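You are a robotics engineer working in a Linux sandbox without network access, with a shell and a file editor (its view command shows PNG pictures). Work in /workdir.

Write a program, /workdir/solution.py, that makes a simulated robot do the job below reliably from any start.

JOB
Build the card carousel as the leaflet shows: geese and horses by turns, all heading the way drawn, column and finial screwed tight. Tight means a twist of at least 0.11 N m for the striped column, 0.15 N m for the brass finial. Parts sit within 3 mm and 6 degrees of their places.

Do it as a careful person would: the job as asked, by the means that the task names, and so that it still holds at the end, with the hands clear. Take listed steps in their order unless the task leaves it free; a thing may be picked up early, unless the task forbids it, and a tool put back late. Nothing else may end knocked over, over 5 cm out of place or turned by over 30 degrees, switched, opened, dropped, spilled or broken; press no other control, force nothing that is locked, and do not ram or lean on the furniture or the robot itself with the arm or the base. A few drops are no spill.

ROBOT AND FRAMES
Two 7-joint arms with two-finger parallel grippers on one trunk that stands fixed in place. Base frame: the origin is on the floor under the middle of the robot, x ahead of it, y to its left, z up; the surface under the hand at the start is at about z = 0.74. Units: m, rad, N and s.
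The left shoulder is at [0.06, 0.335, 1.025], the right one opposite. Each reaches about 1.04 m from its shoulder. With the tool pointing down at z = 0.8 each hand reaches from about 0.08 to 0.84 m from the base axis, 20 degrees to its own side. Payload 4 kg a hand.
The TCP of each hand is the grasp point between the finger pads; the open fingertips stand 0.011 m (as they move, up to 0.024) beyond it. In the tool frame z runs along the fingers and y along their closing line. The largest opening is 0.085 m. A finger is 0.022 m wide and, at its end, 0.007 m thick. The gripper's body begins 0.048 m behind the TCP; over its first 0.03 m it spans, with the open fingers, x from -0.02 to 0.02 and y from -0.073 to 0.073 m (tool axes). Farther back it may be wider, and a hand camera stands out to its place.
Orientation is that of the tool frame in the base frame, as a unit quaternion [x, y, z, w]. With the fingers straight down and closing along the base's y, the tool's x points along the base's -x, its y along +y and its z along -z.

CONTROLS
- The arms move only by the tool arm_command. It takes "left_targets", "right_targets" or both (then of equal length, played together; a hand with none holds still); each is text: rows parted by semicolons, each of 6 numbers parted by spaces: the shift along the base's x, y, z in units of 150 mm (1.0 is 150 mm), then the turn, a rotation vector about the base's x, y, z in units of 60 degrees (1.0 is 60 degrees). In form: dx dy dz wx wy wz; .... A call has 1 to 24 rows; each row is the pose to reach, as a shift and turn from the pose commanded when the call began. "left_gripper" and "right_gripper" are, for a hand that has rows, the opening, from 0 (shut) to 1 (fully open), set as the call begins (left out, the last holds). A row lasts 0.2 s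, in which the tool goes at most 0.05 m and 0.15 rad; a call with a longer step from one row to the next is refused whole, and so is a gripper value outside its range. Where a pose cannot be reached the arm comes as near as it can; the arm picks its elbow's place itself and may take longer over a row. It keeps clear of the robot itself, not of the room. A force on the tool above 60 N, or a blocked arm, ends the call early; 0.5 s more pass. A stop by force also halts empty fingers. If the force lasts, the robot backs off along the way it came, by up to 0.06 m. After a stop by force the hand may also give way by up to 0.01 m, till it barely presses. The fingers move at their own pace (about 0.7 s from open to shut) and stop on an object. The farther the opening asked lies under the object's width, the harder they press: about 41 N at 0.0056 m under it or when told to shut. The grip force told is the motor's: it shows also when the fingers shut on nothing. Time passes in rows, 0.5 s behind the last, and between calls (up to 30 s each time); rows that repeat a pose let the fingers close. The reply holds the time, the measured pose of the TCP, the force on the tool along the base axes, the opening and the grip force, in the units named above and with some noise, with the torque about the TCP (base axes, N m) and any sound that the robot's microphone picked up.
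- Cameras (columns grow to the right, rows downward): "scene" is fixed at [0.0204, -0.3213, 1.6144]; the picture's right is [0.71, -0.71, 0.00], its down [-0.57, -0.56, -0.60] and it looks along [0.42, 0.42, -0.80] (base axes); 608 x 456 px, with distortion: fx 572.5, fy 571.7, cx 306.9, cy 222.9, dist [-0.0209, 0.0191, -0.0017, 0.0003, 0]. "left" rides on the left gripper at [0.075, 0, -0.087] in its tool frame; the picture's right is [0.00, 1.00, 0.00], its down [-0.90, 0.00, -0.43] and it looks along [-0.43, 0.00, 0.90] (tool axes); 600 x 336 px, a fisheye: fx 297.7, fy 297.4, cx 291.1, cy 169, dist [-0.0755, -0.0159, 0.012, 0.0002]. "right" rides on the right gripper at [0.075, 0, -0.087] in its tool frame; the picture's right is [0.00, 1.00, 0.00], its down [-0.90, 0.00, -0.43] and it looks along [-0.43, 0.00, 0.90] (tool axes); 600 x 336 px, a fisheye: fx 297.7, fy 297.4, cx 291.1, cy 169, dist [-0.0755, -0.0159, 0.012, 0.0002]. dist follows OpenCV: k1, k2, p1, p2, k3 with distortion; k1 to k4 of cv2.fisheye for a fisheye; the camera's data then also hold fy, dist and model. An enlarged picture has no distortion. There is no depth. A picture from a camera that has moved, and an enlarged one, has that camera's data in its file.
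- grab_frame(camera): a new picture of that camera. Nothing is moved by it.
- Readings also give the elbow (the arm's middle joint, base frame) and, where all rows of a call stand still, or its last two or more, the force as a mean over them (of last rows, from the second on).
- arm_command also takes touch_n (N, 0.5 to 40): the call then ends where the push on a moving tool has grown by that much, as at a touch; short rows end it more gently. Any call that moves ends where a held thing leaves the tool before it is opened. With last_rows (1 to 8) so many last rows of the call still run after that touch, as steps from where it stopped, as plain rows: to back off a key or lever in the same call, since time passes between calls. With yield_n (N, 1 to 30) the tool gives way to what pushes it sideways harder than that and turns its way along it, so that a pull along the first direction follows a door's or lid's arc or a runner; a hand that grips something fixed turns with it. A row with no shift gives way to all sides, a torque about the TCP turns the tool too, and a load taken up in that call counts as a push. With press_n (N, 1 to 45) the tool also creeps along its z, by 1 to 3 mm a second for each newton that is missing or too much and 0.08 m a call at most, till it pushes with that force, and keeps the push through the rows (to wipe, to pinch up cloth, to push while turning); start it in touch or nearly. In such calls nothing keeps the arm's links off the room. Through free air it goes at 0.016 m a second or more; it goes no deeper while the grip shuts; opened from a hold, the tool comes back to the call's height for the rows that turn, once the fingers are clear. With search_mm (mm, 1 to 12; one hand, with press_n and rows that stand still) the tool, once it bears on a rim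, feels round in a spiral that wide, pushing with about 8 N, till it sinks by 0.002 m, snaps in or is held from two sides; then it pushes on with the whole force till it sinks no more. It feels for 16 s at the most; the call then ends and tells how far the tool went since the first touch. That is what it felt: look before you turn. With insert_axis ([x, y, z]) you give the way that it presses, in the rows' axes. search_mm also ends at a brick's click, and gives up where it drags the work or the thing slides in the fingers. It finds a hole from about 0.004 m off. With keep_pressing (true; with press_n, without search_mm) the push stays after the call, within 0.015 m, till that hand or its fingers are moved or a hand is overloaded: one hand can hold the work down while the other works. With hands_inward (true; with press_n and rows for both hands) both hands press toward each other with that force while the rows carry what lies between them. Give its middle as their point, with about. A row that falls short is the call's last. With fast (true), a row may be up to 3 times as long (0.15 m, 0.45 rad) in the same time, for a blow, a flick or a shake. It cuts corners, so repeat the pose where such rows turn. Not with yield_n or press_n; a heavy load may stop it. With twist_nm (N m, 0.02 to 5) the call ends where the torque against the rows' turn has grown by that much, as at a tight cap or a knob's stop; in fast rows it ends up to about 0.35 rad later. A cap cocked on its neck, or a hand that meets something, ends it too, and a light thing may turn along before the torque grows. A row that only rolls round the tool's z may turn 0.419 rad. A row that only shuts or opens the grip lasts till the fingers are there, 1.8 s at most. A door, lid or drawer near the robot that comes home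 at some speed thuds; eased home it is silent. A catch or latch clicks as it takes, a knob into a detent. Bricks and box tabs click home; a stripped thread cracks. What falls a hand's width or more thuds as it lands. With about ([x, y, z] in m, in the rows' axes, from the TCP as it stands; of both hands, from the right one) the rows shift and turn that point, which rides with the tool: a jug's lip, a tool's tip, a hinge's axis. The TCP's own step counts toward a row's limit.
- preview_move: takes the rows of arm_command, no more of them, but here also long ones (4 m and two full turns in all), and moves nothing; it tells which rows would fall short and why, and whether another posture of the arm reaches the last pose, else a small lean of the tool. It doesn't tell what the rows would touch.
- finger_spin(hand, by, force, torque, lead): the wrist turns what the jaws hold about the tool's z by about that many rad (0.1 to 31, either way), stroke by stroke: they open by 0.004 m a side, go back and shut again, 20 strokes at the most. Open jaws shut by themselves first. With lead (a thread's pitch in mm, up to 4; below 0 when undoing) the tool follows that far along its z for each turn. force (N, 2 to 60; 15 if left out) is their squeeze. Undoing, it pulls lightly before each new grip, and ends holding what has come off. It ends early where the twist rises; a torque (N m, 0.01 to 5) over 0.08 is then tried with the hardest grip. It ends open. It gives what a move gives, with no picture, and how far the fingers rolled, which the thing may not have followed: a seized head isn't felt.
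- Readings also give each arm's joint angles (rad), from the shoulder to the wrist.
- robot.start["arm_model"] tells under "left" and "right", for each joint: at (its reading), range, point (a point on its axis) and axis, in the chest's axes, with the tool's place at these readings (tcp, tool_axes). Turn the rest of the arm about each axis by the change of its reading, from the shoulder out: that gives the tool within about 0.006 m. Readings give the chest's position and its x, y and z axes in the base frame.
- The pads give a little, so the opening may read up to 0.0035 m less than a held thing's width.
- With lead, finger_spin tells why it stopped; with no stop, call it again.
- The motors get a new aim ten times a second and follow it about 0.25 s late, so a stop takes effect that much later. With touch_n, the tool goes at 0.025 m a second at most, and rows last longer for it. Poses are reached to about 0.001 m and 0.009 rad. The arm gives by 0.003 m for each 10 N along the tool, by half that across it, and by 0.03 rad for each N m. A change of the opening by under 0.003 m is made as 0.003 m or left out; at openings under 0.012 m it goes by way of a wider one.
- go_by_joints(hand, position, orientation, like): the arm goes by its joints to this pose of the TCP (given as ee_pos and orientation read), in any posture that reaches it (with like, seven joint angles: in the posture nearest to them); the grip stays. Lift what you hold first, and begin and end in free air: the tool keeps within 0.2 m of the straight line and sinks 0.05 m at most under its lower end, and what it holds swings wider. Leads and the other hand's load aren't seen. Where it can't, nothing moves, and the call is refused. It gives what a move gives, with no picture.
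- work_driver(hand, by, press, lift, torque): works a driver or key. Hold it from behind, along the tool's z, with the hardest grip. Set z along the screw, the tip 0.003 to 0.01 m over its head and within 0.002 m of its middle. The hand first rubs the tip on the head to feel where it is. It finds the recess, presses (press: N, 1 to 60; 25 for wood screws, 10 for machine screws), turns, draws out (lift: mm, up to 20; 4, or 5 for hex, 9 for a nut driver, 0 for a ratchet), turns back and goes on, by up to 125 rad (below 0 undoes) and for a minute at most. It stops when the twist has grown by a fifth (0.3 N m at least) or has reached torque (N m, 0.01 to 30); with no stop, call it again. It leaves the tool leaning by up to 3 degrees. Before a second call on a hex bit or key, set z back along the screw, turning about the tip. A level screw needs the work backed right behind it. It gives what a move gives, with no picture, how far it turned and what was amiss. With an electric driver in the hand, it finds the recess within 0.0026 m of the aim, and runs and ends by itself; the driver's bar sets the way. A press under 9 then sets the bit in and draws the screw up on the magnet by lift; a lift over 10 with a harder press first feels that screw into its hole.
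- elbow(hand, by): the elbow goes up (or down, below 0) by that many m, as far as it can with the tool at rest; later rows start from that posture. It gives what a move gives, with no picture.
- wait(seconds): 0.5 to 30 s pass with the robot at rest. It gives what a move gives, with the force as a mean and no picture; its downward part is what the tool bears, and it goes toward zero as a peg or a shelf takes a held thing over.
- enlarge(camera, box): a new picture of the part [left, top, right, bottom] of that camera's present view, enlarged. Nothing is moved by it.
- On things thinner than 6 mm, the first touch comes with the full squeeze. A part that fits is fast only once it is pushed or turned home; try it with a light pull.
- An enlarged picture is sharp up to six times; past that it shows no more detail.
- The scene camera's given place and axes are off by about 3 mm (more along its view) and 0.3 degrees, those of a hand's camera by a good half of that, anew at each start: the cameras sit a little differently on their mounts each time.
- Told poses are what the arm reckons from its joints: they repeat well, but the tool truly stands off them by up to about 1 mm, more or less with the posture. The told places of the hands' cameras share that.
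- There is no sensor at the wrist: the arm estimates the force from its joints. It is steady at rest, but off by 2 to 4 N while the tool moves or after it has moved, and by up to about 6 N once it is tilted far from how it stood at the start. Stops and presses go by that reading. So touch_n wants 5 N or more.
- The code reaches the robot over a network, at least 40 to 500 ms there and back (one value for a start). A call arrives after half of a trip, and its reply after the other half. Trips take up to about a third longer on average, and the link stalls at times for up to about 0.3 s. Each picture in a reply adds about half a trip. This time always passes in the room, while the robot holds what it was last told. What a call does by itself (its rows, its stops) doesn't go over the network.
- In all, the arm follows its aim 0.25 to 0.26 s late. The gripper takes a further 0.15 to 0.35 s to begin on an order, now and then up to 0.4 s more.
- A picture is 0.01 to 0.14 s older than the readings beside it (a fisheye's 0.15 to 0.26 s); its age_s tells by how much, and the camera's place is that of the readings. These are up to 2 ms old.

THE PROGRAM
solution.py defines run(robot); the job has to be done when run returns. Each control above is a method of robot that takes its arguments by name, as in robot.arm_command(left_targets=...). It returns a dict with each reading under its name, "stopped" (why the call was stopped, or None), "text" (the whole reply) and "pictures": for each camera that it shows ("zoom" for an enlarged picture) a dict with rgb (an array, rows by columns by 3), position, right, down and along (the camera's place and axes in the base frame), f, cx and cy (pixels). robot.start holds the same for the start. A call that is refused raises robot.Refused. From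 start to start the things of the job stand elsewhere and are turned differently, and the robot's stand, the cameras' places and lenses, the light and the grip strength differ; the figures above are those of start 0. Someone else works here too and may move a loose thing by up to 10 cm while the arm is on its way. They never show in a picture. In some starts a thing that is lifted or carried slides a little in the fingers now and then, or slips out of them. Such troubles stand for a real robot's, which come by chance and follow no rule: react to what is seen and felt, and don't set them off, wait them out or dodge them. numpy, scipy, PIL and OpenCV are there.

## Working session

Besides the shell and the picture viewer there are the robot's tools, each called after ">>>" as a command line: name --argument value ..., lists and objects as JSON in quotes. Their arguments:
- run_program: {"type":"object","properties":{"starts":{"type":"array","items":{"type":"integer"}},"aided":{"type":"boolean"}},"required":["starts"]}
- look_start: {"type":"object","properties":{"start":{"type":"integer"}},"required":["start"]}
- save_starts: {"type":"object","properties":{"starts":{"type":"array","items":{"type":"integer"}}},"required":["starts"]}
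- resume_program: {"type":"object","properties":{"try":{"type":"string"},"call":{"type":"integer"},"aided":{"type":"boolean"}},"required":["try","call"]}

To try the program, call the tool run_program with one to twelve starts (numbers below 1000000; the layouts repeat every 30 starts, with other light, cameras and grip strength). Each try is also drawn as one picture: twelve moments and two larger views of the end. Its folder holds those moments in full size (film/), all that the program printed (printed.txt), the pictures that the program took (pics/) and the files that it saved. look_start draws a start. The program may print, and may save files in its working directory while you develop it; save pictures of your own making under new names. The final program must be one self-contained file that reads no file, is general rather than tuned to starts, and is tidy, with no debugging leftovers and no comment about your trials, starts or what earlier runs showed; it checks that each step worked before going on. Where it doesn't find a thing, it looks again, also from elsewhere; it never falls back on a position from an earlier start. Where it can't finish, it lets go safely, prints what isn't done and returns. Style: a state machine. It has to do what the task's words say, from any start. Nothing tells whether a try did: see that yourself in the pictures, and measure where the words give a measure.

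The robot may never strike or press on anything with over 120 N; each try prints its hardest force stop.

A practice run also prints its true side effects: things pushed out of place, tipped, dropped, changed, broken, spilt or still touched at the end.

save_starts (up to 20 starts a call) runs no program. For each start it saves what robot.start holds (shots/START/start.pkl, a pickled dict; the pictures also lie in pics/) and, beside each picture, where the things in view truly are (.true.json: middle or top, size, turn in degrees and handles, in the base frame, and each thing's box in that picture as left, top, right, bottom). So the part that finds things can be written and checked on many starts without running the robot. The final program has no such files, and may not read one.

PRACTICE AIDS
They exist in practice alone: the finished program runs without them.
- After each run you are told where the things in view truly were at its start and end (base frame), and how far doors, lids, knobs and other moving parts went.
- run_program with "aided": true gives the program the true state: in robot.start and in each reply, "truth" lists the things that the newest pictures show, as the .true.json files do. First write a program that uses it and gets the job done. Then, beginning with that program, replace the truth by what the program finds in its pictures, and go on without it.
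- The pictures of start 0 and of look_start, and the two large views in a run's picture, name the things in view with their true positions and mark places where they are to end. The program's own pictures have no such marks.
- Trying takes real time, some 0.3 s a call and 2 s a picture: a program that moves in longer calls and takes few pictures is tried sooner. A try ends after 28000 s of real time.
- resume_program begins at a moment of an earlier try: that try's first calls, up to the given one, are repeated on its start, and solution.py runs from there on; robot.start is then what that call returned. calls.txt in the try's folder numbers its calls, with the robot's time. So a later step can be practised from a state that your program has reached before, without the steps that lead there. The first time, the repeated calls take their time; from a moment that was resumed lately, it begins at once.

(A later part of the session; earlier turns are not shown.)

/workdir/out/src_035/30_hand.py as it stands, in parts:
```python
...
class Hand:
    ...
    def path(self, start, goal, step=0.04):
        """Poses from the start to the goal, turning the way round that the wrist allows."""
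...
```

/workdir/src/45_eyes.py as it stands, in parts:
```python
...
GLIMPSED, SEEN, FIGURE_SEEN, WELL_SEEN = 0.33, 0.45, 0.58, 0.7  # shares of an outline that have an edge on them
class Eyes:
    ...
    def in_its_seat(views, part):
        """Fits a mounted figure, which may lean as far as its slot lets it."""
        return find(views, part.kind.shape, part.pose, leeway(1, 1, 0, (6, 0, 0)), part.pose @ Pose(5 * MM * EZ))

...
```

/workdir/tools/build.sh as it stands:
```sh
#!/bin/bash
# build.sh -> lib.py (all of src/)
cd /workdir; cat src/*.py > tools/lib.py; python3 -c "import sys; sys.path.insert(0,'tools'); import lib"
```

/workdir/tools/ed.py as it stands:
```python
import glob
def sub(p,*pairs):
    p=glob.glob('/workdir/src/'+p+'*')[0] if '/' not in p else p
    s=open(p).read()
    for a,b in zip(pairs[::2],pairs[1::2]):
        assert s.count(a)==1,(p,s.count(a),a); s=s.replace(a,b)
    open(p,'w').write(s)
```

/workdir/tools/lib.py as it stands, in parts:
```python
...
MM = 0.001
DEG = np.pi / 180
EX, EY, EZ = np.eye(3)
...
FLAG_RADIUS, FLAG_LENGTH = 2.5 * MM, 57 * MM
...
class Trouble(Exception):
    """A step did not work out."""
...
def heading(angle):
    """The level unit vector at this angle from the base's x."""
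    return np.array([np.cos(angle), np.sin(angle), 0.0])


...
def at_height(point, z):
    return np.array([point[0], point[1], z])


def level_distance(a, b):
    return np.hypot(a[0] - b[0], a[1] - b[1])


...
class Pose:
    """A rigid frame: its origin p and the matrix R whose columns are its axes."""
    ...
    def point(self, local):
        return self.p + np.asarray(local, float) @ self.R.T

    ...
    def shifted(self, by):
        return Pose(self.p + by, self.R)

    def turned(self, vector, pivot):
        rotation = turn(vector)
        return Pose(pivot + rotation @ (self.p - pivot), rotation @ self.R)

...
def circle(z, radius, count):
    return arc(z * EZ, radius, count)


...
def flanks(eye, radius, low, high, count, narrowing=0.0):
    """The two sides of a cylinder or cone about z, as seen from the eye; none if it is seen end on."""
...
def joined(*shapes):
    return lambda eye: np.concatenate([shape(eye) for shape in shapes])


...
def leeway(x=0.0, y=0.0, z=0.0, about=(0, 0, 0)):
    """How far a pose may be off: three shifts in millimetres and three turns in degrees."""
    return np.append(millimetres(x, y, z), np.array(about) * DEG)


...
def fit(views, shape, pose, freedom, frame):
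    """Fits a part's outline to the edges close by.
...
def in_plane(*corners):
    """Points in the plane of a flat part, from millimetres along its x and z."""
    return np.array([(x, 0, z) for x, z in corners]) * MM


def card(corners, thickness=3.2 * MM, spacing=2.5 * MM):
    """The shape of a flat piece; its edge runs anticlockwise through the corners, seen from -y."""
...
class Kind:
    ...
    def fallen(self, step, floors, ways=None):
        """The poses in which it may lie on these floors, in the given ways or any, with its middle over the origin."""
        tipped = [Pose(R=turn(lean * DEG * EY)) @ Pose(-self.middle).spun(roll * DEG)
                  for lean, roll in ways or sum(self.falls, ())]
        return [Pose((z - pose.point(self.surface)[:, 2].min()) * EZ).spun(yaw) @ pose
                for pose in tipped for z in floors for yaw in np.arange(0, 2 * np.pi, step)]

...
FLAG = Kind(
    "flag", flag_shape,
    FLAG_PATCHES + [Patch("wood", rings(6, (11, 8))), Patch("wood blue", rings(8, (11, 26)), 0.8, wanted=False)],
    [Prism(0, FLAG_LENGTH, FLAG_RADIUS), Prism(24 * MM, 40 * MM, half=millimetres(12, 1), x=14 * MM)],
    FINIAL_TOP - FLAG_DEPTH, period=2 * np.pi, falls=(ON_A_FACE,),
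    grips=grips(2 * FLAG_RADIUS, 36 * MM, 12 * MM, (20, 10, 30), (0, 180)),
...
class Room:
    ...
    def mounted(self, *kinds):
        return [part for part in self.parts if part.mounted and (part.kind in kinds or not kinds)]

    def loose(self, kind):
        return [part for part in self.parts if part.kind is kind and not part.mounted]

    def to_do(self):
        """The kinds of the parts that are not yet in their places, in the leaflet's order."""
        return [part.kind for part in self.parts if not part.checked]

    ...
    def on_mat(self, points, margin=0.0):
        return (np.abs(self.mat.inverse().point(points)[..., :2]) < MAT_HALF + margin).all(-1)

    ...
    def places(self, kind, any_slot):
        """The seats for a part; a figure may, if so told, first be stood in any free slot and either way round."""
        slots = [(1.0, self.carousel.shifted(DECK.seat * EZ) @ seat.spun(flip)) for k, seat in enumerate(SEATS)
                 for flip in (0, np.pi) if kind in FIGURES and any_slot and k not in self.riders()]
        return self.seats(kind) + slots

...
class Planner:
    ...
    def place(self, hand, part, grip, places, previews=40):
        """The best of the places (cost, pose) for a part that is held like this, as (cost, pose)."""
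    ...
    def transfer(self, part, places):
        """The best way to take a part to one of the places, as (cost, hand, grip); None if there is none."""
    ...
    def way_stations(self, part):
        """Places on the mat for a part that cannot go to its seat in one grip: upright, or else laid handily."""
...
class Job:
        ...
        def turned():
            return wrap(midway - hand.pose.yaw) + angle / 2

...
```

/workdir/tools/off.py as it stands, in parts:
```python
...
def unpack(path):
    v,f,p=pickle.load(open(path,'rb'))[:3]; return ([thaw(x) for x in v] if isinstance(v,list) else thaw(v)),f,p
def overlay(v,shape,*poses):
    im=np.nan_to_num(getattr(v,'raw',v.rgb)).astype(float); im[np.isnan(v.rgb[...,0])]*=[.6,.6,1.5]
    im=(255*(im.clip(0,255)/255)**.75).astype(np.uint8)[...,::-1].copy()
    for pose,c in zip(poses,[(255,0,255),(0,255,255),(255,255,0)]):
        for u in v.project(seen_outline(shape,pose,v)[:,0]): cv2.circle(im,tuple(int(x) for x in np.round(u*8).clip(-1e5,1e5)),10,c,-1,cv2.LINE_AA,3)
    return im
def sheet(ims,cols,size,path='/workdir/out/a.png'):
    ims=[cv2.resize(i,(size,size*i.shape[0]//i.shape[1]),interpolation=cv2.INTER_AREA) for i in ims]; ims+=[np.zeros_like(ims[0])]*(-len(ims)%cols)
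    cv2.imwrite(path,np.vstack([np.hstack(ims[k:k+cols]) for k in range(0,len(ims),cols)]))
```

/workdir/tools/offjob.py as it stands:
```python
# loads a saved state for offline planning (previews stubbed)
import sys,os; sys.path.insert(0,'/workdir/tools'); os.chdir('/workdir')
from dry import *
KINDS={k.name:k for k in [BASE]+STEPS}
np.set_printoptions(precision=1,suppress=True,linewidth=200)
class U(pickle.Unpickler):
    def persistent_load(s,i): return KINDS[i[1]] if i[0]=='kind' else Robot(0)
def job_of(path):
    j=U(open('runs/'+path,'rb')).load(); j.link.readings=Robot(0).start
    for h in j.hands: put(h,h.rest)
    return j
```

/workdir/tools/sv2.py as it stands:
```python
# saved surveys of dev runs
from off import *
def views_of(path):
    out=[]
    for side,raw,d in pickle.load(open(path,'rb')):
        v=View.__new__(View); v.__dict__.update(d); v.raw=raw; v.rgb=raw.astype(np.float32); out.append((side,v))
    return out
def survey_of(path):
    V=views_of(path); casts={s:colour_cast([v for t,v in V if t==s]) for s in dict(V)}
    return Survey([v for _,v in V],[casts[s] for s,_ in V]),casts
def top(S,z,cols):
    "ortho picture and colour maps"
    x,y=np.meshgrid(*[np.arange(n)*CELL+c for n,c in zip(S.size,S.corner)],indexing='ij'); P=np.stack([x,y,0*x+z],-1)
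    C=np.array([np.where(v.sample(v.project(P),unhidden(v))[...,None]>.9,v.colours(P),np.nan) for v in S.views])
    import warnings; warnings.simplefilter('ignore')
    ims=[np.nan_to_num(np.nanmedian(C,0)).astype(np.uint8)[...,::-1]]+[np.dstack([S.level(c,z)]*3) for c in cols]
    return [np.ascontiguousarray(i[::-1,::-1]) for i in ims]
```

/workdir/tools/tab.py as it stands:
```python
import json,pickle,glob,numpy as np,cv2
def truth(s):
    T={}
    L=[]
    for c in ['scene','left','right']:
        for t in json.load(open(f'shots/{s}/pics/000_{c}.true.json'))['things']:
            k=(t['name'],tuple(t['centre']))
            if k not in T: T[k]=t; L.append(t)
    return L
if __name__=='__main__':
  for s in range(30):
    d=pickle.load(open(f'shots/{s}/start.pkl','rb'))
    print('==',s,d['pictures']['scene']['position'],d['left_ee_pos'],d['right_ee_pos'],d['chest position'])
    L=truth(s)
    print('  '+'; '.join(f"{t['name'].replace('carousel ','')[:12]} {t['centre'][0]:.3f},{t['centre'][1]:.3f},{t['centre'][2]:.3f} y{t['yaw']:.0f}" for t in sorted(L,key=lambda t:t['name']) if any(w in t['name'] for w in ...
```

```bash
cd /workdir && grep "flag_fit_best\|== \|TROUBLE\|plan\|TRUTH" runs/069_start129/log.txt | sed -n '/== FIND flag/,$p' | cut -c1-190 | grep -v "RECOVER\|SURVEY" | head -60; grep -l "flag_fit_best.*est lean [5-9][0-9]" runs/*/log.txt
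```

```text
[690 1580s] == FIND flag 11 t=1341 previews 289
[695 1590s]    f157_flag_fit_best sup 0.50 p [ 341.5 -226.   749. ] loc [-1.  -1.5  0. ] rot [0.  0.  5.8] TRUE d[  3. -11.  -0.] tilt 4 yaw -88.0 (est lean 0.0 yaw -84)
[695 1590s]    f158_flag_fit_best sup 0.26 p [ 341.9 -227.4  749. ] loc [-0.4  1.1  0. ] rot [  0.    0.  -32.3] TRUE d[  2. -10.  -0.] tilt 4 yaw -88.0 (est lean 0.0 yaw 58)
[695 1591s]    f159_flag_fit_best sup 0.32 p [ 342.  -227.3  749. ] loc [-0.7 -0.8 -0. ] rot [0.  0.  9.9] TRUE d[  2. -10.  -0.] tilt 4 yaw -88.0 (est lean 0.0 yaw -20)
[695 1591s]    f160_flag_fit_best sup 0.29 p [ 341.7 -227.5  749. ] loc [ 1.4 -0.2  0. ] rot [ 0.   0.  22.9] TRUE d[ 2. -9. -0.] tilt 4 yaw -88.0 (est lean 0.0 yaw -127)
[695 1592s]    f161_flag_fit_best sup 0.29 p [ 341.7 -227.5  749. ] loc [-1.4  0.2 -0. ] rot [  0.    0.  -13.1] TRUE d[ 2. -9. -0.] tilt 4 yaw -88.0 (est lean 0.0 yaw 17)
[695 1592s]    f162_flag_fit_best sup 0.26 p [ 341.8 -227.4  749. ] loc [0.8 0.9 0. ] rot [ 0.   0.  24.1] TRUE d[  2. -10.  -0.] tilt 4 yaw -88.0 (est lean 0.0 yaw -186)
[695 1593s]    f163_flag_fit_best sup 0.97 p [ 341.6 -223.7  749.1] loc [-3.3 -1.4  0.1] rot [-0.3  4.2  1.7] TRUE d[  2. -11.  -1.] tilt 4 yaw -88.0 (est lean 4.2 yaw -88)
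[695 1594s] == PICK flag 11 t=1353 previews 294
[696 1598s]    plan 0.78 w5 o19 left z [0.0, -0.27, -0.96] x [-0.03, 0.96, -0.27]
[704 1614s] == MOUNT flag 11 t=1375 previews 298
[706 1617s] !! TROUBLE the left arm did not get through: stopped in row 8 (left hand): the held thing left the tool; the commanded pose is now the measured one
[727 1640s]    TRUTH [([0.343, -0.237, 0.777], -88.0, 4), ([0.343, -0.235, 0.778], -88.0, 0), ([0.342, -0.235, 0.803], -89.0, 1), ([0.343, -0.235, 0.823], -89.0, 1), ([0.489, -0.086, 0.751],
[727 1644s] == FIND flag 11 t=1406 previews 318
[733 1659s]    f166_flag_fit_best sup 0.34 p [484.5 -28.7 930. ] loc [-8.1 -6.9 -2.2] rot [-22.2  18.8  14.2] TRUE d[  -7.  -50. -204.] tilt 90 yaw -72.0 (est lean 28.7 yaw -70)
[733 1659s]    f167_flag_fit_best sup 0.00 p [487.1 -39.2 749. ] loc [ 2.7 -4.6  0. ] rot [ 0.   0.  26.4] TRUE d[  2. -47. -26.] tilt 90 yaw -72.0 (est lean 0.0 yaw -61)
[733 1659s]    f168_flag_fit_best sup 0.00 p [496.1 -33.3 749. ] loc [ 2.7 -4.6  0. ] rot [ 0.   0.  26.4] TRUE d[ -7. -53. -26.] tilt 90 yaw -72.0 (est lean 0.0 yaw -241)
[733 1660s]    f169_flag_fit_best sup 0.00 p [493.4 -45.4 749. ] loc [ 5.8 -7.2  0. ] rot [  0.    0.  -27.1] TRUE d[ -4. -41. -26.] tilt 90 yaw -72.0 (est lean 0.0 yaw -55)
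[733 1660s]    f170_flag_fit_best sup 0.00 p [486.8 -33.8 749. ] loc [ 2.7 -4.6  0. ] rot [ 0.   0.  26.4] TRUE d[  2. -52. -26.] tilt 90 yaw -72.0 (est lean 0.0 yaw -121)
[733 1661s]    f171_flag_fit_best sup 0.00 p [496.  -33.3 749. ] loc [ 5.3  0.2 -0. ] rot [  0.    0.  -14.7] TRUE d[ -7. -53. -26.] tilt 90 yaw -72.0 (est lean 0.0 yaw 18)
[733 1661s]    f172_flag_fit_best sup 0.00 p [491.3 -30.9 749. ] loc [ 2.7 -4.6  0. ] rot [ 0.   0.  26.4] TRUE d[ -2. -55. -26.] tilt 90 yaw -72.0 (est lean 0.0 yaw -181)
[733 1664s]    f173_flag_fit_best sup 0.34 p [482.4  -9.4 927.6] loc [-17.2   5.3  -7.6] rot [ 1.1 15.5 -7.9] TRUE d[  -5.  -63. -198.] tilt 90 yaw -72.0 (est lean 40.2 yaw -77)
[733 1664s]    f174_flag_fit_best sup 0.00 p [497.3 -30.2 749. ] loc [-4.7  2.8  0. ] rot [ 0.   0.  10.1] TRUE d[ -8. -56. -26.] tilt 90 yaw -72.0 (est lean 0.0 yaw -59)
[733 1665s]    f175_flag_fit_best sup 0.00 p [499.7 -31.4 749. ] loc [ 2.7 -4.6 -0. ] rot [ 0.   0.  26.4] TRUE d[-11. -55. -26.] tilt 90 yaw -72.0 (est lean 0.0 yaw -223)
[733 1666s]    f176_flag_fit_best sup 0.00 p [498.  -35.7 749. ] loc [ 1.7  0.2 -0. ] rot [ 0.   0.  12.7] TRUE d[ -9. -50. -26.] tilt 90 yaw -72.0 (est lean 0.0 yaw 3)
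[733 1667s]    f177_flag_fit_best sup 0.00 p [491.  -34.8 749. ] loc [ 2.7 -4.6  0. ] rot [ 0.   0.  26.4] TRUE d[ -2. -51. -26.] tilt 90 yaw -72.0 (est lean 0.0 yaw -103)
[733 1667s]    f178_flag_fit_best sup 0.00 p [499.5 -31.4 749. ] loc [ 5.3  0.2 -0. ] rot [  0.    0.  -14.7] TRUE d[-11. -55. -26.] tilt 90 yaw -72.0 (est lean 0.0 yaw 36)
[733 1668s]    f179_flag_fit_best sup 0.00 p [494.4 -30.6 749. ] loc [ 2.7 -4.6 -0. ] rot [ 0.   0.  26.4] TRUE d[ -5. -55. -26.] tilt 90 yaw -72.0 (est lean 0.0 yaw -163)
[733 1668s]    f180_flag_fit_best sup 0.37 p [481.6 -10.9 924.2] loc [ 3.1  0.2 -2.2] rot [ 0.1 -4.8  0.1] TRUE d[  -5.  -63. -196.] tilt 90 yaw -72.0 (est lean 36.2 yaw -77)
[733 1669s]    f181_flag_fit_best sup 0.38 p [508.2 -39.6 977.2] loc [-1.   1.2 -6.5] rot [ 0.1 -3.3 -0. ] TRUE d[  -7.  -62. -205.] tilt 90 yaw -72.0 (est lean 137.1 yaw -257)
[738 1682s]    f183_flag_fit_best sup 0.73 p [456.7 -83.4 751.3] loc [-1.8 -4.5 -1. ] rot [0.  2.  1.9] TRUE d[  5. -11.  -0.] tilt 90 yaw -72.0 (est lean 90.0 yaw 18)
[738 1683s] == PICK flag 11 t=1442 previews 326
[738 1684s] !! TROUBLE no hand can get at the flag
[757 1708s]    TRUTH [([0.489, -0.086, 0.751], -72.0, 90)]
[757 1715s] == FIND flag 11 t=1472 previews 344
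[763 1726s]    f185_flag_fit_best sup 0.80 p [456.8 -84.5 751.8] loc [ 3.3 -5.  -1.7] rot [-0.1 -2.   3.1] TRUE d[  5. -10.  -1.] tilt 90 yaw -72.0 (est lean 90.0 yaw 18)
[763 1727s] == PICK flag 11 t=1487 previews 348
[763 1728s] !! TROUBLE no hand can get at the flag
[782 1752s]    TRUTH [([0.489, -0.086, 0.751], -72.0, 90)]
[782 1757s] == FIND flag 11 t=1516 previews 366
[789 1770s]    f187_flag_fit_best sup 0.76 p [456.3 -84.  751.1] loc [ 1.2 -4.3 -0.4] rot [-0.4  1.6  2.5] TRUE d[  6. -11.   0.] tilt 90 yaw -72.0 (est lean 90.4 yaw 28)
[789 1771s] == PICK flag 11 t=1534 previews 370
[789 1772s] !! TROUBLE no hand can get at the flag
[810 1804s]    TRUTH [([0.489, -0.086, 0.751], -72.0, 90)]
[810 1808s] == FIND flag 11 t=1575 previews 388
[816 1820s]    f189_flag_fit_best sup 0.76 p [456.4 -83.8 751.6] loc [ 1.9 -4.8 -3.9] rot [-0.1 -2.1  3.4] TRUE d[  5. -11.  -1.] tilt 90 yaw -72.0 (est lean 90.0 yaw 18)
[816 1821s] == PICK flag 11 t=1591 previews 392
[816 1822s] !! TROUBLE no hand can get at the flag
[835 1846s]    TRUTH [([0.489, -0.086, 0.751], -72.0, 90)]
[835 1851s] == FIND flag 11 t=1620 previews 410
[842 1866s]    f191_flag_fit_best sup 0.76 p [456.3 -83.9 750.8] loc [ 0.4 -3.9 -2.1] rot [0.2 2.1 3.8] TRUE d[  6. -11.   0.] tilt 90 yaw -72.0 (est lean 89.9 yaw 16)
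[842 1867s] == PICK flag 11 t=1638 previews 414
[842 1868s] !! TROUBLE no hand can get at the flag
[863 1897s]    TRUTH [([0.489, -0.086, 0.751], -72.0, 90)]
[863 1902s] == FIND flag 11 t=1677 previews 432
[869 1916s]    f193_flag_fit_best sup 0.72 p [516.8 -64.  751. ] loc [0.4 4.2 1.8] rot [-0.3  2.2 -3.7] TRUE d[ -1. -13.  -0.] tilt 90 yaw -72.0 (est lean 89.8 yaw -159)
[869 1917s] == PICK flag 11 t=1696 previews 436
[870 1921s]    plan 1.64 w5 o13 left z [0.66, 0.26, -0.71] x [0.69, 0.18, 0.7]
[878 1932s] == MOUNT flag 11 t=1716 previews 440
[894 1958s] == CHECK flag 11 t=1734 previews 444
runs/069_start129/log.txt
```

```bash
cd /workdir && bash tools/build.sh && cat > tools/t_flag.py <<'E'
from off import *
def flag_ends_shape(eye):
    return np.concatenate([flanks(eye, FLAG_RADIUS, 0, 7 * MM, 6), flanks(eye, FLAG_RADIUS, FLAG_LENGTH - 7 * MM, FLAG_LENGTH, 6),
        circle(0.5*MM,FLAG_RADIUS,10)[:0]])
whole=joined(flag_shape,flag_foot_shape)
ims=[]
for f in sorted(glob.glob('runs/069_start129/f*_flag_fit_best.pkl')):
    n=int(os.path.basename(f)[1:4])
    if n not in (183,185,187,189,191,193,220,223,225): continue
    views,g,p=unpack(f)
    q=p.turned(np.pi*p.R[:,0],p.point(31.9*MM*EZ))
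    r=[[fit(views,s,x,leeway(1,1,1,(1,1,0)),x@Pose(FLAG.middle))[1] for x in (p,q)] for s in (flag_shape,whole,flag_ends_shape)]
    print(n,np.round(r,2).tolist())
    if n in (185,193): ims+=[overlay(v,whole,p) for v in views]
sheet(ims,4,400)
E
python tools/t_flag.py
```

```text
183 [[0.73, 0.7], [0.7, 0.6], [0.75, 0.54]]
185 [[0.81, 0.8], [0.77, 0.71], [0.83, 0.58]]
187 [[0.76, 0.67], [0.67, 0.64], [0.73, 0.56]]
189 [[0.74, 0.71], [0.73, 0.63], [0.73, 0.54]]
191 [[0.76, 0.69], [0.68, 0.6], [0.67, 0.48]]
193 [[0.69, 0.8], [0.61, 0.71], [0.42, 0.69]]
220 [[0.87, 0.83], [0.82, 0.69], [0.85, 0.54]]
223 [[0.92, 0.84], [0.85, 0.72], [0.92, 0.58]]
225 [[0.9, 0.8], [0.83, 0.7], [0.88, 0.58]]
```

View /workdir/out/a.png

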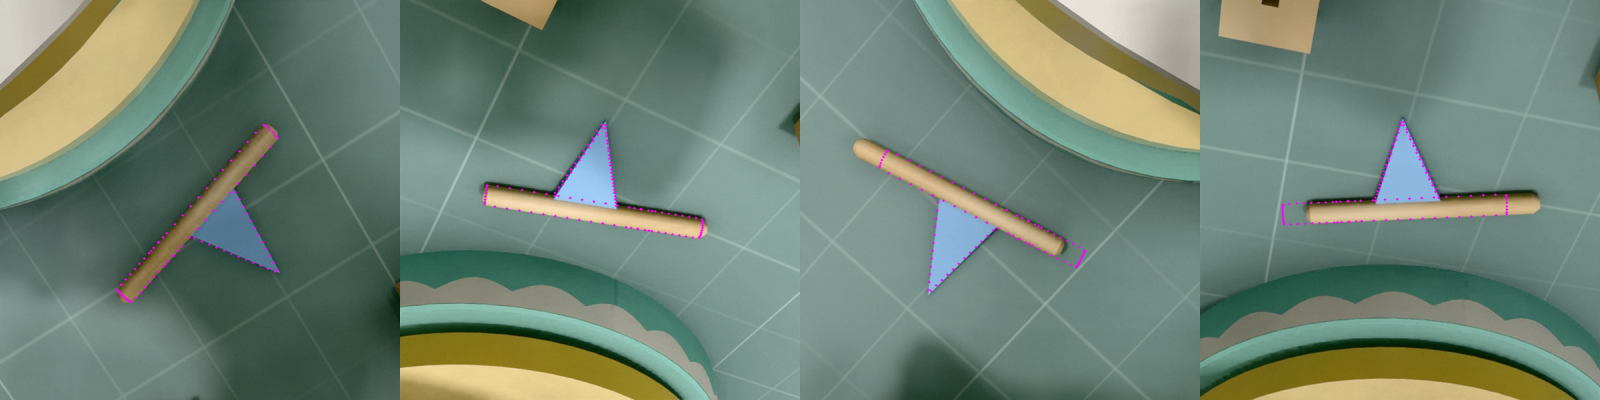

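```bash
cd /workdir && cat tools/fall.py | head -50; cat tools/dry.py | head -40; ls runs/069_start129/state_* | tail -30 | xargs -n1 basename | tr '\n' ' '
```

```text
# leads and close fits on the saved drops of run 043
import sys; sys.path.insert(0,"/workdir/tools")
from sv2 import *
ims=[]
for r in range(49,54):
    S,c=survey_of('runs/043_start%d/viewsD.pkl'%r)
    for f in sorted(glob.glob('runs/043_start%d/fallen_*.pkl'%r)):
        V,t=pickle.load(open(f,'rb')); k=KINDS[t['name'].split()[-1]]
        if t['tilt']<45 or (len(sys.argv)>1 and k.name not in sys.argv[1:]): continue
        V=[thaw(v) for v in V]; room=Room()
        for p in room.parts[:4 if r in(49,51,52) else 3]: p.mounted=p.checked=True
        part=room.loose(k)[0]
        if k in FIGURES: room.parts=[p for p in room.parts if p.kind is not k or p is part]
        room.left_at=Pose(np.array(t['centre'])+[.04,.03,.06]); t0=time.time(); room.read(S,part); L=[part.pose]+room.leads
        d=[level_distance(p.point(k.middle),t['centre']) for p in L]; n=next((i for i,p in enumerate(L) if d[i]<.025 and (p.lean>.8 or k is FINIAL)),None)
        s='%s %s rank %s (%.0fs)'%(r,f[25:-4],n,time.time()-t0); t0=time.time()
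        if n is not None:
            fits=[]
            for g,sp in k.guesses(L[n]):
                fits.append(find(V,k.shape,g,sp,g@Pose(k.middle)))
                if fits[-1][1]>WELL_SEEN: break
            p,su=max(fits,key=lambda x:x[1]); p,su=Eyes.fit_freely(V,k,p,su)
            s+=' '+' '.join('%.2f'%x[1] for x in fits)+' -> %.2f d%s tilt %.0f/%d %.0fs'%(su,((np.array(t['centre'])-p.point(k.middle))*1000).round(),p.lean/DEG,t['tilt'],time.time()-t0)
            ims.append(overlay(V[0],k.shape,p))
        print(s,flush=True)
sheet(ims,7,228)
# planner feasibility on the true layouts (previews stubbed)
import sys,time,pickle; sys.path.insert(0,'/workdir/tools')
from lib import *
from tab import truth
import glob
def leaflets():
    L={}
    for s in range(30):
        for t in truth(s):
            if 'leaflet' in t['name']: L[s]=t
    for f in glob.glob('runs/01[56]_*/survey.pkl'):
        for o in pickle.load(open(f,'rb')):
            for t in o['truth']:
                if 'leaflet' in t['name']: L[int(f[-13:-11])%30]=t
    return L
import os
if not os.path.exists('out/leaflets.pkl'): pickle.dump(leaflets(),open('out/leaflets.pkl','wb'))
LF=pickle.load(open('out/leaflets.pkl','rb'))
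class Robot:
    def __init__(s,n): s.start=pickle.load(open(f'shots/{n}/start.pkl','rb'))
def put(h,pose):
    r=h.link.readings; r[h.side+'_ee_pos']=pose.p; r[h.side+'_orientation']=Rotation.from_matrix(pose.R).as_quat()
    q=list(r[h.side+'_joint angles']); q[6]=h.sense*h.posture(pose)[3]; r[h.side+'_joint angles']=q
WORST=[0]
def follow(h,way,step=0):
    WORST[0]=max(WORST[0],h.strain(way).max()); put(h,way[-1])
Hand.can_follow=lambda *a: True
Hand.follow=follow
def setup(n,flip=0,shift=0*EZ):
    job=Job(Robot(n)); room=job.room; T=truth(n); g=lambda w:[t for t in T if t['name'].split()[-1]==w]
    b=g('base')[0]; yaw=(b['yaw']+90)*DEG
    room.mat=Pose(at_height(b['centre'],MAT_Z)-0.055*heading(yaw)).spun(yaw)
    l=LF.get(n,dict(centre=np.array(b['centre'])+[0.28,0,0],yaw=-90)); ly=(l['yaw']+90)*DEG
    room.leaflet=Pose(at_height(l['centre'],TABLE_Z)-0.0975*heading(ly)).spun(ly)
    room.move_carousel(Pose(at_height(b['centre'],0)+shift))
    for kind in dict.fromkeys(STEPS):
        for part,t in zip(room.loose(kind),g(kind.name)):
            part.pose=Pose(at_height(t['centre'],kind.rests[0])).spun(t['yaw']*DEG)
            if kind is FLAG: part.pose=part.pose@Pose(-0.0115*EX)
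            if kind is COLUMN and t['tilt']>45: part.pose=Pose(t['centre']).spun(t['yaw']*DEG+flip*np.pi)@LAID@Pose(-kind.middle)
state_1009.pkl state_1045.pkl state_1064.pkl state_1065.pkl state_1101.pkl state_1111.pkl state_1112.pkl state_1148.pkl state_1159.pkl state_1160.pkl state_1198.pkl state_1208.pkl state_1209.pkl state_1245.pkl state_1256.pkl state_1257.pkl state_1295.pkl state_1305.pkl state_1318.pkl state_1338.pkl state_1348.pkl state_1384.pkl state_1402.pkl state_1411.pkl state_1413.pkl state_1451.pkl state_1462.pkl state_1463.pkl state_1500.pkl state_1512.pkl 
```

```bash
cd /workdir && cat > tools/cramp.py <<'E'
from offjob import *
rnd=np.random.default_rng(1)
def trial(j,kind,floor_pose):
    room=j.room; part=room.loose(kind)[0]; part.pose=floor_pose; P=j.planner
    direct=(kind.foot or not part.lying) and P.transfer(part,room.places(kind,part.lying))
    return 'D' if direct else 'R' if P.transfer(part,P.way_stations(part)) else '-'
for kind in [KINDS[n] for n in sys.argv[1].split(',')]:
    j=job_of('069_start129/state_1064.pkl'); room=j.room
    k=STEPS.index(kind)+1+(2 if kind is HORSE else 0)
    for p in room.parts[k:]: p.mounted=p.checked=False; p.pose=None
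    ways=kind.fallen(5*DEG,(MAT_Z,),kind.falls[0]) if kind.lying_grips else [Pose(MAT_Z*EZ)]
    for lo,hi in ((1,10),(10,20),(20,35),(35,55)):
        out='';t0=time.time()
        while len(out)<int(sys.argv[2]):
            pose=ways[rnd.integers(len(ways))].shifted(room.carousel.p+rnd.uniform(.08,.2)*heading(rnd.uniform(0,6.28)))
            gap=np.linalg.norm((pose.point(kind.surface)-room.carousel.p)[:,:2],axis=1).min()-BASE_RADIUS
            if lo<gap*1000<hi and room.on_mat(pose.point(kind.surface)).all(): out+=trial(j,kind,pose)
        print(kind.name,lo,hi,out,'%.0fs'%(time.time()-t0),flush=True)
E
(python tools/cramp.py flag,finial 14 > out/c1.txt &  python tools/cramp.py horse,washer,column 10 > out/c2.txt; wait); cat out/c1.txt out/c2.txt
```

```text
flag 1 10 RRRR--RRDRDRRR 30s
flag 10 20 RDRRDDDDDRRRRD 21s
flag 20 35 RDDDRDRDRRDDDD 19s
flag 35 55 RRRDRRRDRDRRRD 29s
finial 1 10 -R----R-R---R- 8s
finial 10 20 RRRRRRRRRRRRRR 10s
finial 20 35 RRRR-RRRRRRRRR 9s
finial 35 55 R-RRRRRRRRRRRR 9s
horse 1 10 RRRRDDDRRR 22s
horse 10 20 RRDRRRDRRR 25s
horse 20 35 RRDDDRDRRR 22s
horse 35 55 RRDRRDRRRR 26s
washer 1 10 DDDDDDDDDD 3s
washer 10 20 DDDDDDDDDD 2s
washer 20 35 DDDDDDDDDD 2s
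washer 35 55 DDDDDDDDDD 2s
column 1 10 RRRRRRRRRR 17s
column 10 20 RRRRRRRRRR 9s
column 20 35 RRRRRRRRRR 8s
column 35 55 RRRRRRRRRR 8s
```

```bash
cd /workdir && cp -r src out/src_070 && python - <<'E'
import sys; sys.path.insert(0,'tools')
from ed import sub
sub('25_kinds','(180, (0, -30, -15, 20)))','(180, (0, -30, -15, 20, -45, -55)))')
sub('20_shapes','in_plane((2.5, 23.9), (25.5, 31.9), (2.5, 39.9)), 1.2 * MM, 2 * MM)','PENNANT, 1.2 * MM, 2 * MM)',
'''def flag_shape(eye):
''','''PENNANT = in_plane((2.5, 23.9), (25.5, 31.9), (2.5, 39.9))


def flag_shape(eye):
''',
'''def beyond_flag_foot(eye):''','''def long_end_shape(eye):
    """The stretch by which the flag's pole is longer below the pennant than above it."""
    return flanks(eye, FLAG_RADIUS, 1.5 * MM, 6 * MM, 10)


def beyond_flag_foot(eye):''')
sub('20_shapes','''    pennant = card(PENNANT, 1.2 * MM, 2 * MM)
''','''    pennant = card(PENNANT, thickness=1.2 * MM, spacing=2 * MM)
''')
sub('45_eyes','''        rivals = [fit(''','''        if kind is FLAG and pose.lean > 45 * DEG:
            pose = max(pose, pose.turned(np.pi * pose.R[:, 0], pose.point(PENNANT[1])),
                       key=lambda way_round: fit(views, long_end_shape, way_round, leeway(1, 1), way_round)[1])
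        rivals = [fit(''')
E
bash tools/build.sh; cat > tools/t_flag.py <<'E'
from off import *
for f in sorted(glob.glob('runs/069_start129/f*_flag_fit_best.pkl')):
    n=int(os.path.basename(f)[1:4])
    if n not in (183,185,187,189,191,193,220,223,225): continue
    views,g,p=unpack(f)
    print(n,[round(fit(views,long_end_shape,x,leeway(1,1),x)[1],2) for x in (p,p.turned(np.pi*p.R[:,0],p.point(PENNANT[1])))],end='; ')
E
python tools/t_flag.py; python - <<'E'
import sys; sys.path.insert(0,'/workdir/tools')
from offjob import *
for s in (1064,1111,1159):
    j=job_of('069_start129/state_%d.pkl'%s); P=j.planner; part=j.part; P.doubt=0
    for name,pl in (('direct',j.room.places(FLAG,True)),('relay',P.way_stations(part))):
        r=P.transfer(part,pl); print(s,j.state,name,r and (round(r[0],2),r[1].side,(part.pose@r[2].tool).R[:,2].round(2)))
E
```

```text
183 [np.float64(0.95), np.float64(0.08)]; 185 [np.float64(1.0), np.float64(0.05)]; 187 [np.float64(0.8), np.float64(0.05)]; 189 [np.float64(0.85), np.float64(0.08)]; 191 [np.float64(0.82), np.float64(0.08)]; 193 [np.float64(0.02), np.float64(0.85)]; 220 [np.float64(0.98), np.float64(0.15)]; 223 [np.float64(0.95), np.float64(0.18)]; 225 [np.float64(1.0), np.float64(0.2)]; 1064 State.RECOVER direct None
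1064 State.RECOVER relay (np.float64(5.87), 'left', array([ 0.7,  0.2, -0.7]))
1111 State.RECOVER direct None
1111 State.RECOVER relay (np.float64(5.92), 'left', array([ 0.7,  0.2, -0.7]))
1159 State.RECOVER direct None
1159 State.RECOVER relay (np.float64(5.94), 'left', array([ 0.7,  0.2, -0.7]))
```

```bash
cd /workdir && grep "== \|TROUBLE\|TRUTH\|DROP" runs/069_start147/log.txt | sed -n '/DROP goose/,/CHECK goose/p' | cut -c1-330 | head -30; ls runs/069_start147/views* | xargs -n1 basename | tr '\n' ' '; sed -n 1,30p tools/sv2.py
```

```text
[353 839s] DROP goose [505.7 -43.1 810.4]
[356 844s] !! TROUBLE the left arm did not get through: the held thing left the tool (injected)
[356 844s] == RECOVER goose 5 t=824 previews 175
[358 846s] == SURVEY goose 5 t=828 previews 175
[379 876s]    TRUTH [([0.456, 0.02, 0.824], -96.0, 0), ([0.506, -0.043, 0.834], 24.0, 1), ([0.538, 0.057, 0.824], 143.0, 0), ([0.507, -0.043, 0.834], 24.0, 0)]
[379 889s] == FIND goose 5 t=870 previews 192
[427 1151s] !! TROUBLE the goose is not in sight
[427 1151s] == RECOVER goose 5 t=1104 previews 222
[428 1164s] == SURVEY goose 5 t=1129 previews 222
[446 1188s]    TRUTH [([0.456, 0.02, 0.824], -96.0, 0), ([0.507, -0.043, 0.834], 24.0, 0), ([0.538, 0.057, 0.824], 143.0, 0)]
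[446 1202s] == FIND goose 5 t=1162 previews 240
[484 1494s] !! TROUBLE the goose is not in sight
[484 1494s] == RECOVER goose 5 t=1401 previews 269
[485 1507s] == SURVEY goose 5 t=1423 previews 269
[503 1535s]    TRUTH [([0.456, 0.02, 0.824], -96.0, 0), ([0.507, -0.043, 0.834], 24.0, 0), ([0.538, 0.057, 0.824], 143.0, 0)]
[503 1547s] == FIND goose 5 t=1459 previews 286
[541 1799s] !! TROUBLE the goose is not in sight
[541 1799s] == RECOVER goose 5 t=1698 previews 315
[542 1802s] == SURVEY goose 5 t=1704 previews 315
[560 1829s]    TRUTH [([0.456, 0.02, 0.824], -96.0, 0), ([0.507, -0.043, 0.834], 24.0, 0), ([0.538, 0.057, 0.824], 143.0, 0)]
[560 1852s] == FIND goose 5 t=1741 previews 332
[598 2093s] == PICK goose 5 t=1971 previews 359
[605 2114s] == MOUNT goose 5 t=1997 previews 362
[620 2154s] == CHECK goose 5 t=2027 previews 366
views1.pkl views10.pkl views2.pkl views3.pkl views4.pkl views5.pkl views6.pkl views7.pkl views8.pkl views9.pkl # saved surveys of dev runs
from off import *
def views_of(path):
    out=[]
    for side,raw,d in pickle.load(open(path,'rb')):
        v=View.__new__(View); v.__dict__.update(d); v.raw=raw; v.rgb=raw.astype(np.float32); out.append((side,v))
    return out
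def survey_of(path):
    V=views_of(path); casts={s:colour_cast([v for t,v in V if t==s]) for s in dict(V)}
    return Survey([v for _,v in V],[casts[s] for s,_ in V]),casts
def top(S,z,cols):
    "ortho picture and colour maps"
    x,y=np.meshgrid(*[np.arange(n)*CELL+c for n,c in zip(S.size,S.corner)],indexing='ij'); P=np.stack([x,y,0*x+z],-1)
    C=np.array([np.where(v.sample(v.project(P),unhidden(v))[...,None]>.9,v.colours(P),np.nan) for v in S.views])
    import warnings; warnings.simplefilter('ignore')
    ims=[np.nan_to_num(np.nanmedian(C,0)).astype(np.uint8)[...,::-1]]+[np.dstack([S.level(c,z)]*3) for c in cols]
    return [np.ascontiguousarray(i[::-1,::-1]) for i in ims]
```

```bash
cd /workdir && for r in $(grep -l "== LOOK_OVER" runs/*/log.txt); do echo -n "$(basename $(dirname $r)): "; sed -n '/== LOOK_OVER/,$p' $r | grep "in_its_seat" | sed 's/.*sup \([0-9.]*\).*rot \[ *\([-0-9.]*\).*/\1 \2/' | awk '$1>0.3{printf "%s/%s ",$1,$2}'; echo; done; ls runs/069_start147/f49*.pkl runs/069_start147/f48[5-9]*.pkl | xargs -n1 basename | tr '\n' ' '
```

```text
065_start130: 0.88/-0.2 0.78/-0.1 0.36/0.5 0.87/0.2 0.78/0.4 0.73/-0.1 0.81/0.4 
065_start131: 0.92/-0.1 0.88/0. 0.59/-0.1 0.35/-0. 0.66/0.2 0.76/0.2 0.88/0.2 
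065_start132: 0.70/-0.3 0.82/-0.1 0.87/0. 0.75/-0.2 0.65/-0.3 0.79/0.1 
065_start133: 0.86/0.1 0.61/0. 0.80/-0.2 0.92/-0.1 0.74/0. 0.66/0. 
065_start137: 0.62/-0.5 0.91/0.2 0.86/-0. 0.38/0.2 0.41/-0.3 0.37/-0.6 0.81/0.2 0.77/-0. 0.81/0.2 
065_start138: 0.96/0.3 0.94/-0. 0.83/-0.2 0.90/0.3 0.69/0. 0.84/0.1 
066_start139: 0.65/-0.2 0.67/-0.2 0.82/0. 0.71/-0.1 0.59/1. 0.82/0.1 
066_start140: 0.32/-0.9 0.94/-0.1 0.90/-0.2 0.94/-0. 0.39/-0.2 0.32/0.5 0.75/0.3 0.66/0.8 0.88/-0. 
066_start141: 0.83/-0. 0.76/0.2 0.85/-0.3 0.64/-0.3 0.79/0.1 0.80/-0.1 
066_start142: 0.81/-0.1 0.48/1.3 0.96/0.2 0.64/0.1 0.89/0. 0.39/-0.1 0.39/0.1 0.65/-0. 
066_start143: 0.91/-0.2 0.69/0. 0.80/4.2 0.77/0.4 0.44/-0.4 0.75/-0.4 0.89/-3.8 
069_start125: 0.50/0.1 0.92/0.1 0.92/-0.2 0.49/0.3 0.54/0.1 0.86/-0.1 
069_start146: 0.74/-0. 0.79/0.1 0.53/-0.1 0.79/0.1 0.77/0.1 0.42/-1.4 0.91/-0.2 
069_start147: 0.82/-0.3 0.71/0.2 0.84/-0.1 0.50/-0.3 0.83/-0. 
069_start174: 0.50/-0.2 0.76/-0.4 0.84/-0.1 0.56/-0.1 0.85/0.2 0.59/-0.3 
f485_flag_measure_mouth.pkl f486_flag_measure_foot.pkl f487_flag_locate_carousel.pkl f488_flag_inspect.pkl f490_flag_missing_figures.pkl f491_flag_in_its_seat.pkl f492_flag_in_its_seat.pkl f493_flag_in_its_seat.pkl f494_flag_in_its_seat.pkl f495_flag_in_its_seat.pkl f496_flag_in_its_seat.pkl f497_flag_in_its_seat.pkl f498_flag_in_its_seat.pkl f499_flag_in_its_seat.pkl 
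```

```bash
cd /workdir && python - <<'E'
import sys; sys.path.insert(0,'tools')
from ed import sub
sub('25_kinds',
'''ON_AN_EDGE, PROPPED_UP = ((77, 0), (77, 180), (109, 180)), ((2, 0), (15, 0), (28, 0), (41, 0))
''','''ON_AN_EDGE, PROPPED_UP = ((77, 0), (77, 180), (109, 180)), ((2, 0), (15, 0), (28, 0), (41, 0))
LEANING = ((0, 0), (20, -90), (20, 90), (55, -90), (55, 90))
''',
'falls=(ON_A_FACE, ON_AN_EDGE),','falls=(ON_A_FACE, ON_AN_EDGE, LEANING),',
'ON_AN_EDGE: own[:1] + edge_up},','ON_AN_EDGE: own[:1] + edge_up, LEANING: own + face_up},')
sub('40_plan',
'''            for pose in kind.fallen(30 * DEG, (MAT_Z + 2 * MM,)):
''','''            for pose in kind.fallen(30 * DEG, (MAT_Z + 2 * MM,), kind.falls[0]):
''')
sub('35_room',
'''    @property
    def lying(self):
        return self.pose.lean > 45 * DEG
''','''    @property
    def lying(self):
        return self.pose.lean > 45 * DEG

    @property
    def sunk(self):
        """How far it has gone down its thread."""
        return self.kind.thread * np.clip(self.turned / self.kind.home, 0, 1)

    def turn_by(self, angle):
        self.turned += angle
        self.pose = Pose(at_height(self.pose.p, self.kind.seat + self.kind.thread - self.sunk), self.pose.R)
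''',
'''    def load_of(self, hand):
''','''    def in_the_way(self, part):
        """Whether the part, in its seat, keeps the hands from a figure that is not in its place."""
        return part.kind in (CANOPY, FINIAL) and any(kind in FIGURES for kind in self.to_do())

    def load_of(self, hand):
''',
'''            tried = sum(np.linalg.norm(middle - blank) < 15 * MM for blank in self.blanks)
''','''            tried = sum(np.linalg.norm(middle - blank) < 15 * MM for blank in self.blanks)
            tried += 2 * sum(np.linalg.norm(middle - other.middle) < 20 * MM for other in self.mounted(*FIGURES))
''',
'''        """Points on the mat with this much room round them, the nearest to the carousel first."""
''','''        """Points on the mat with this much room round them: near the carousel first, unless the part is in the way."""
        apart = 0.3 if self.in_the_way(part) else 0.0
''',
'''key=lambda spot: level_distance(spot, self.carousel.p))
''','''key=lambda spot: abs(level_distance(spot, self.carousel.p) - apart))
''')
sub('45_eyes',
'GLIMPSED, SEEN, FIGURE_SEEN, WELL_SEEN = 0.33, 0.45, 0.58, 0.7  # shares of an outline that have an edge on them',
'''TRACED, GLIMPSED, SEEN, FIGURE_SEEN, WELL_SEEN = 0.25, 0.33, 0.45, 0.58, 0.7  # shares of an outline that lie on edges
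ASLANT = 5.5 * DEG  # the lean from which a part does not sit in its place''',
'''        if support < (max(FIGURE_SEEN, *rivals) if rivals else SEEN):
            return False
''','''        is_another = any(np.linalg.norm(pose.point(kind.middle) - other.middle) < 8 * MM
                         for other in self.room.mounted(*FIGURES))
        if is_another or support < (max(FIGURE_SEEN, *rivals) if rivals else SEEN):
            return False
''',
'''        """The figures that are not seen in their seats from any side, below the canopy."""
''','''        """The figures that are not seen to stand in their seats from any side, below the canopy."""
''',
'''        return [part for part in figures if not any(self.in_its_seat([view], part)[1] > SEEN for view in views)]
''','''        fits = {part: (self.in_its_seat([view], part) for view in views) for part in figures}
        return [part for part in figures if not any(share > SEEN and pose.lean < ASLANT for pose, share in fits[part])]
''',
'''        if support < GLIMPSED:
            raise Trouble("the carousel is not where it was seen")
''','''        if support < TRACED:
            raise Trouble("the carousel is not where it was seen")
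''')
E
grep -n "def missing_figures" -A 20 src/45_eyes.py | tail -6
```

```text
149-        fits = {part: (self.in_its_seat([view], part) for view in views) for part in figures}
150-        return [part for part in figures if not any(share > SEEN and pose.lean < ASLANT for pose, share in fits[part])]
151-
152-    def last_look(self, hand, part):
153-        """Measures once more where a part is, from right above it.
154-
```

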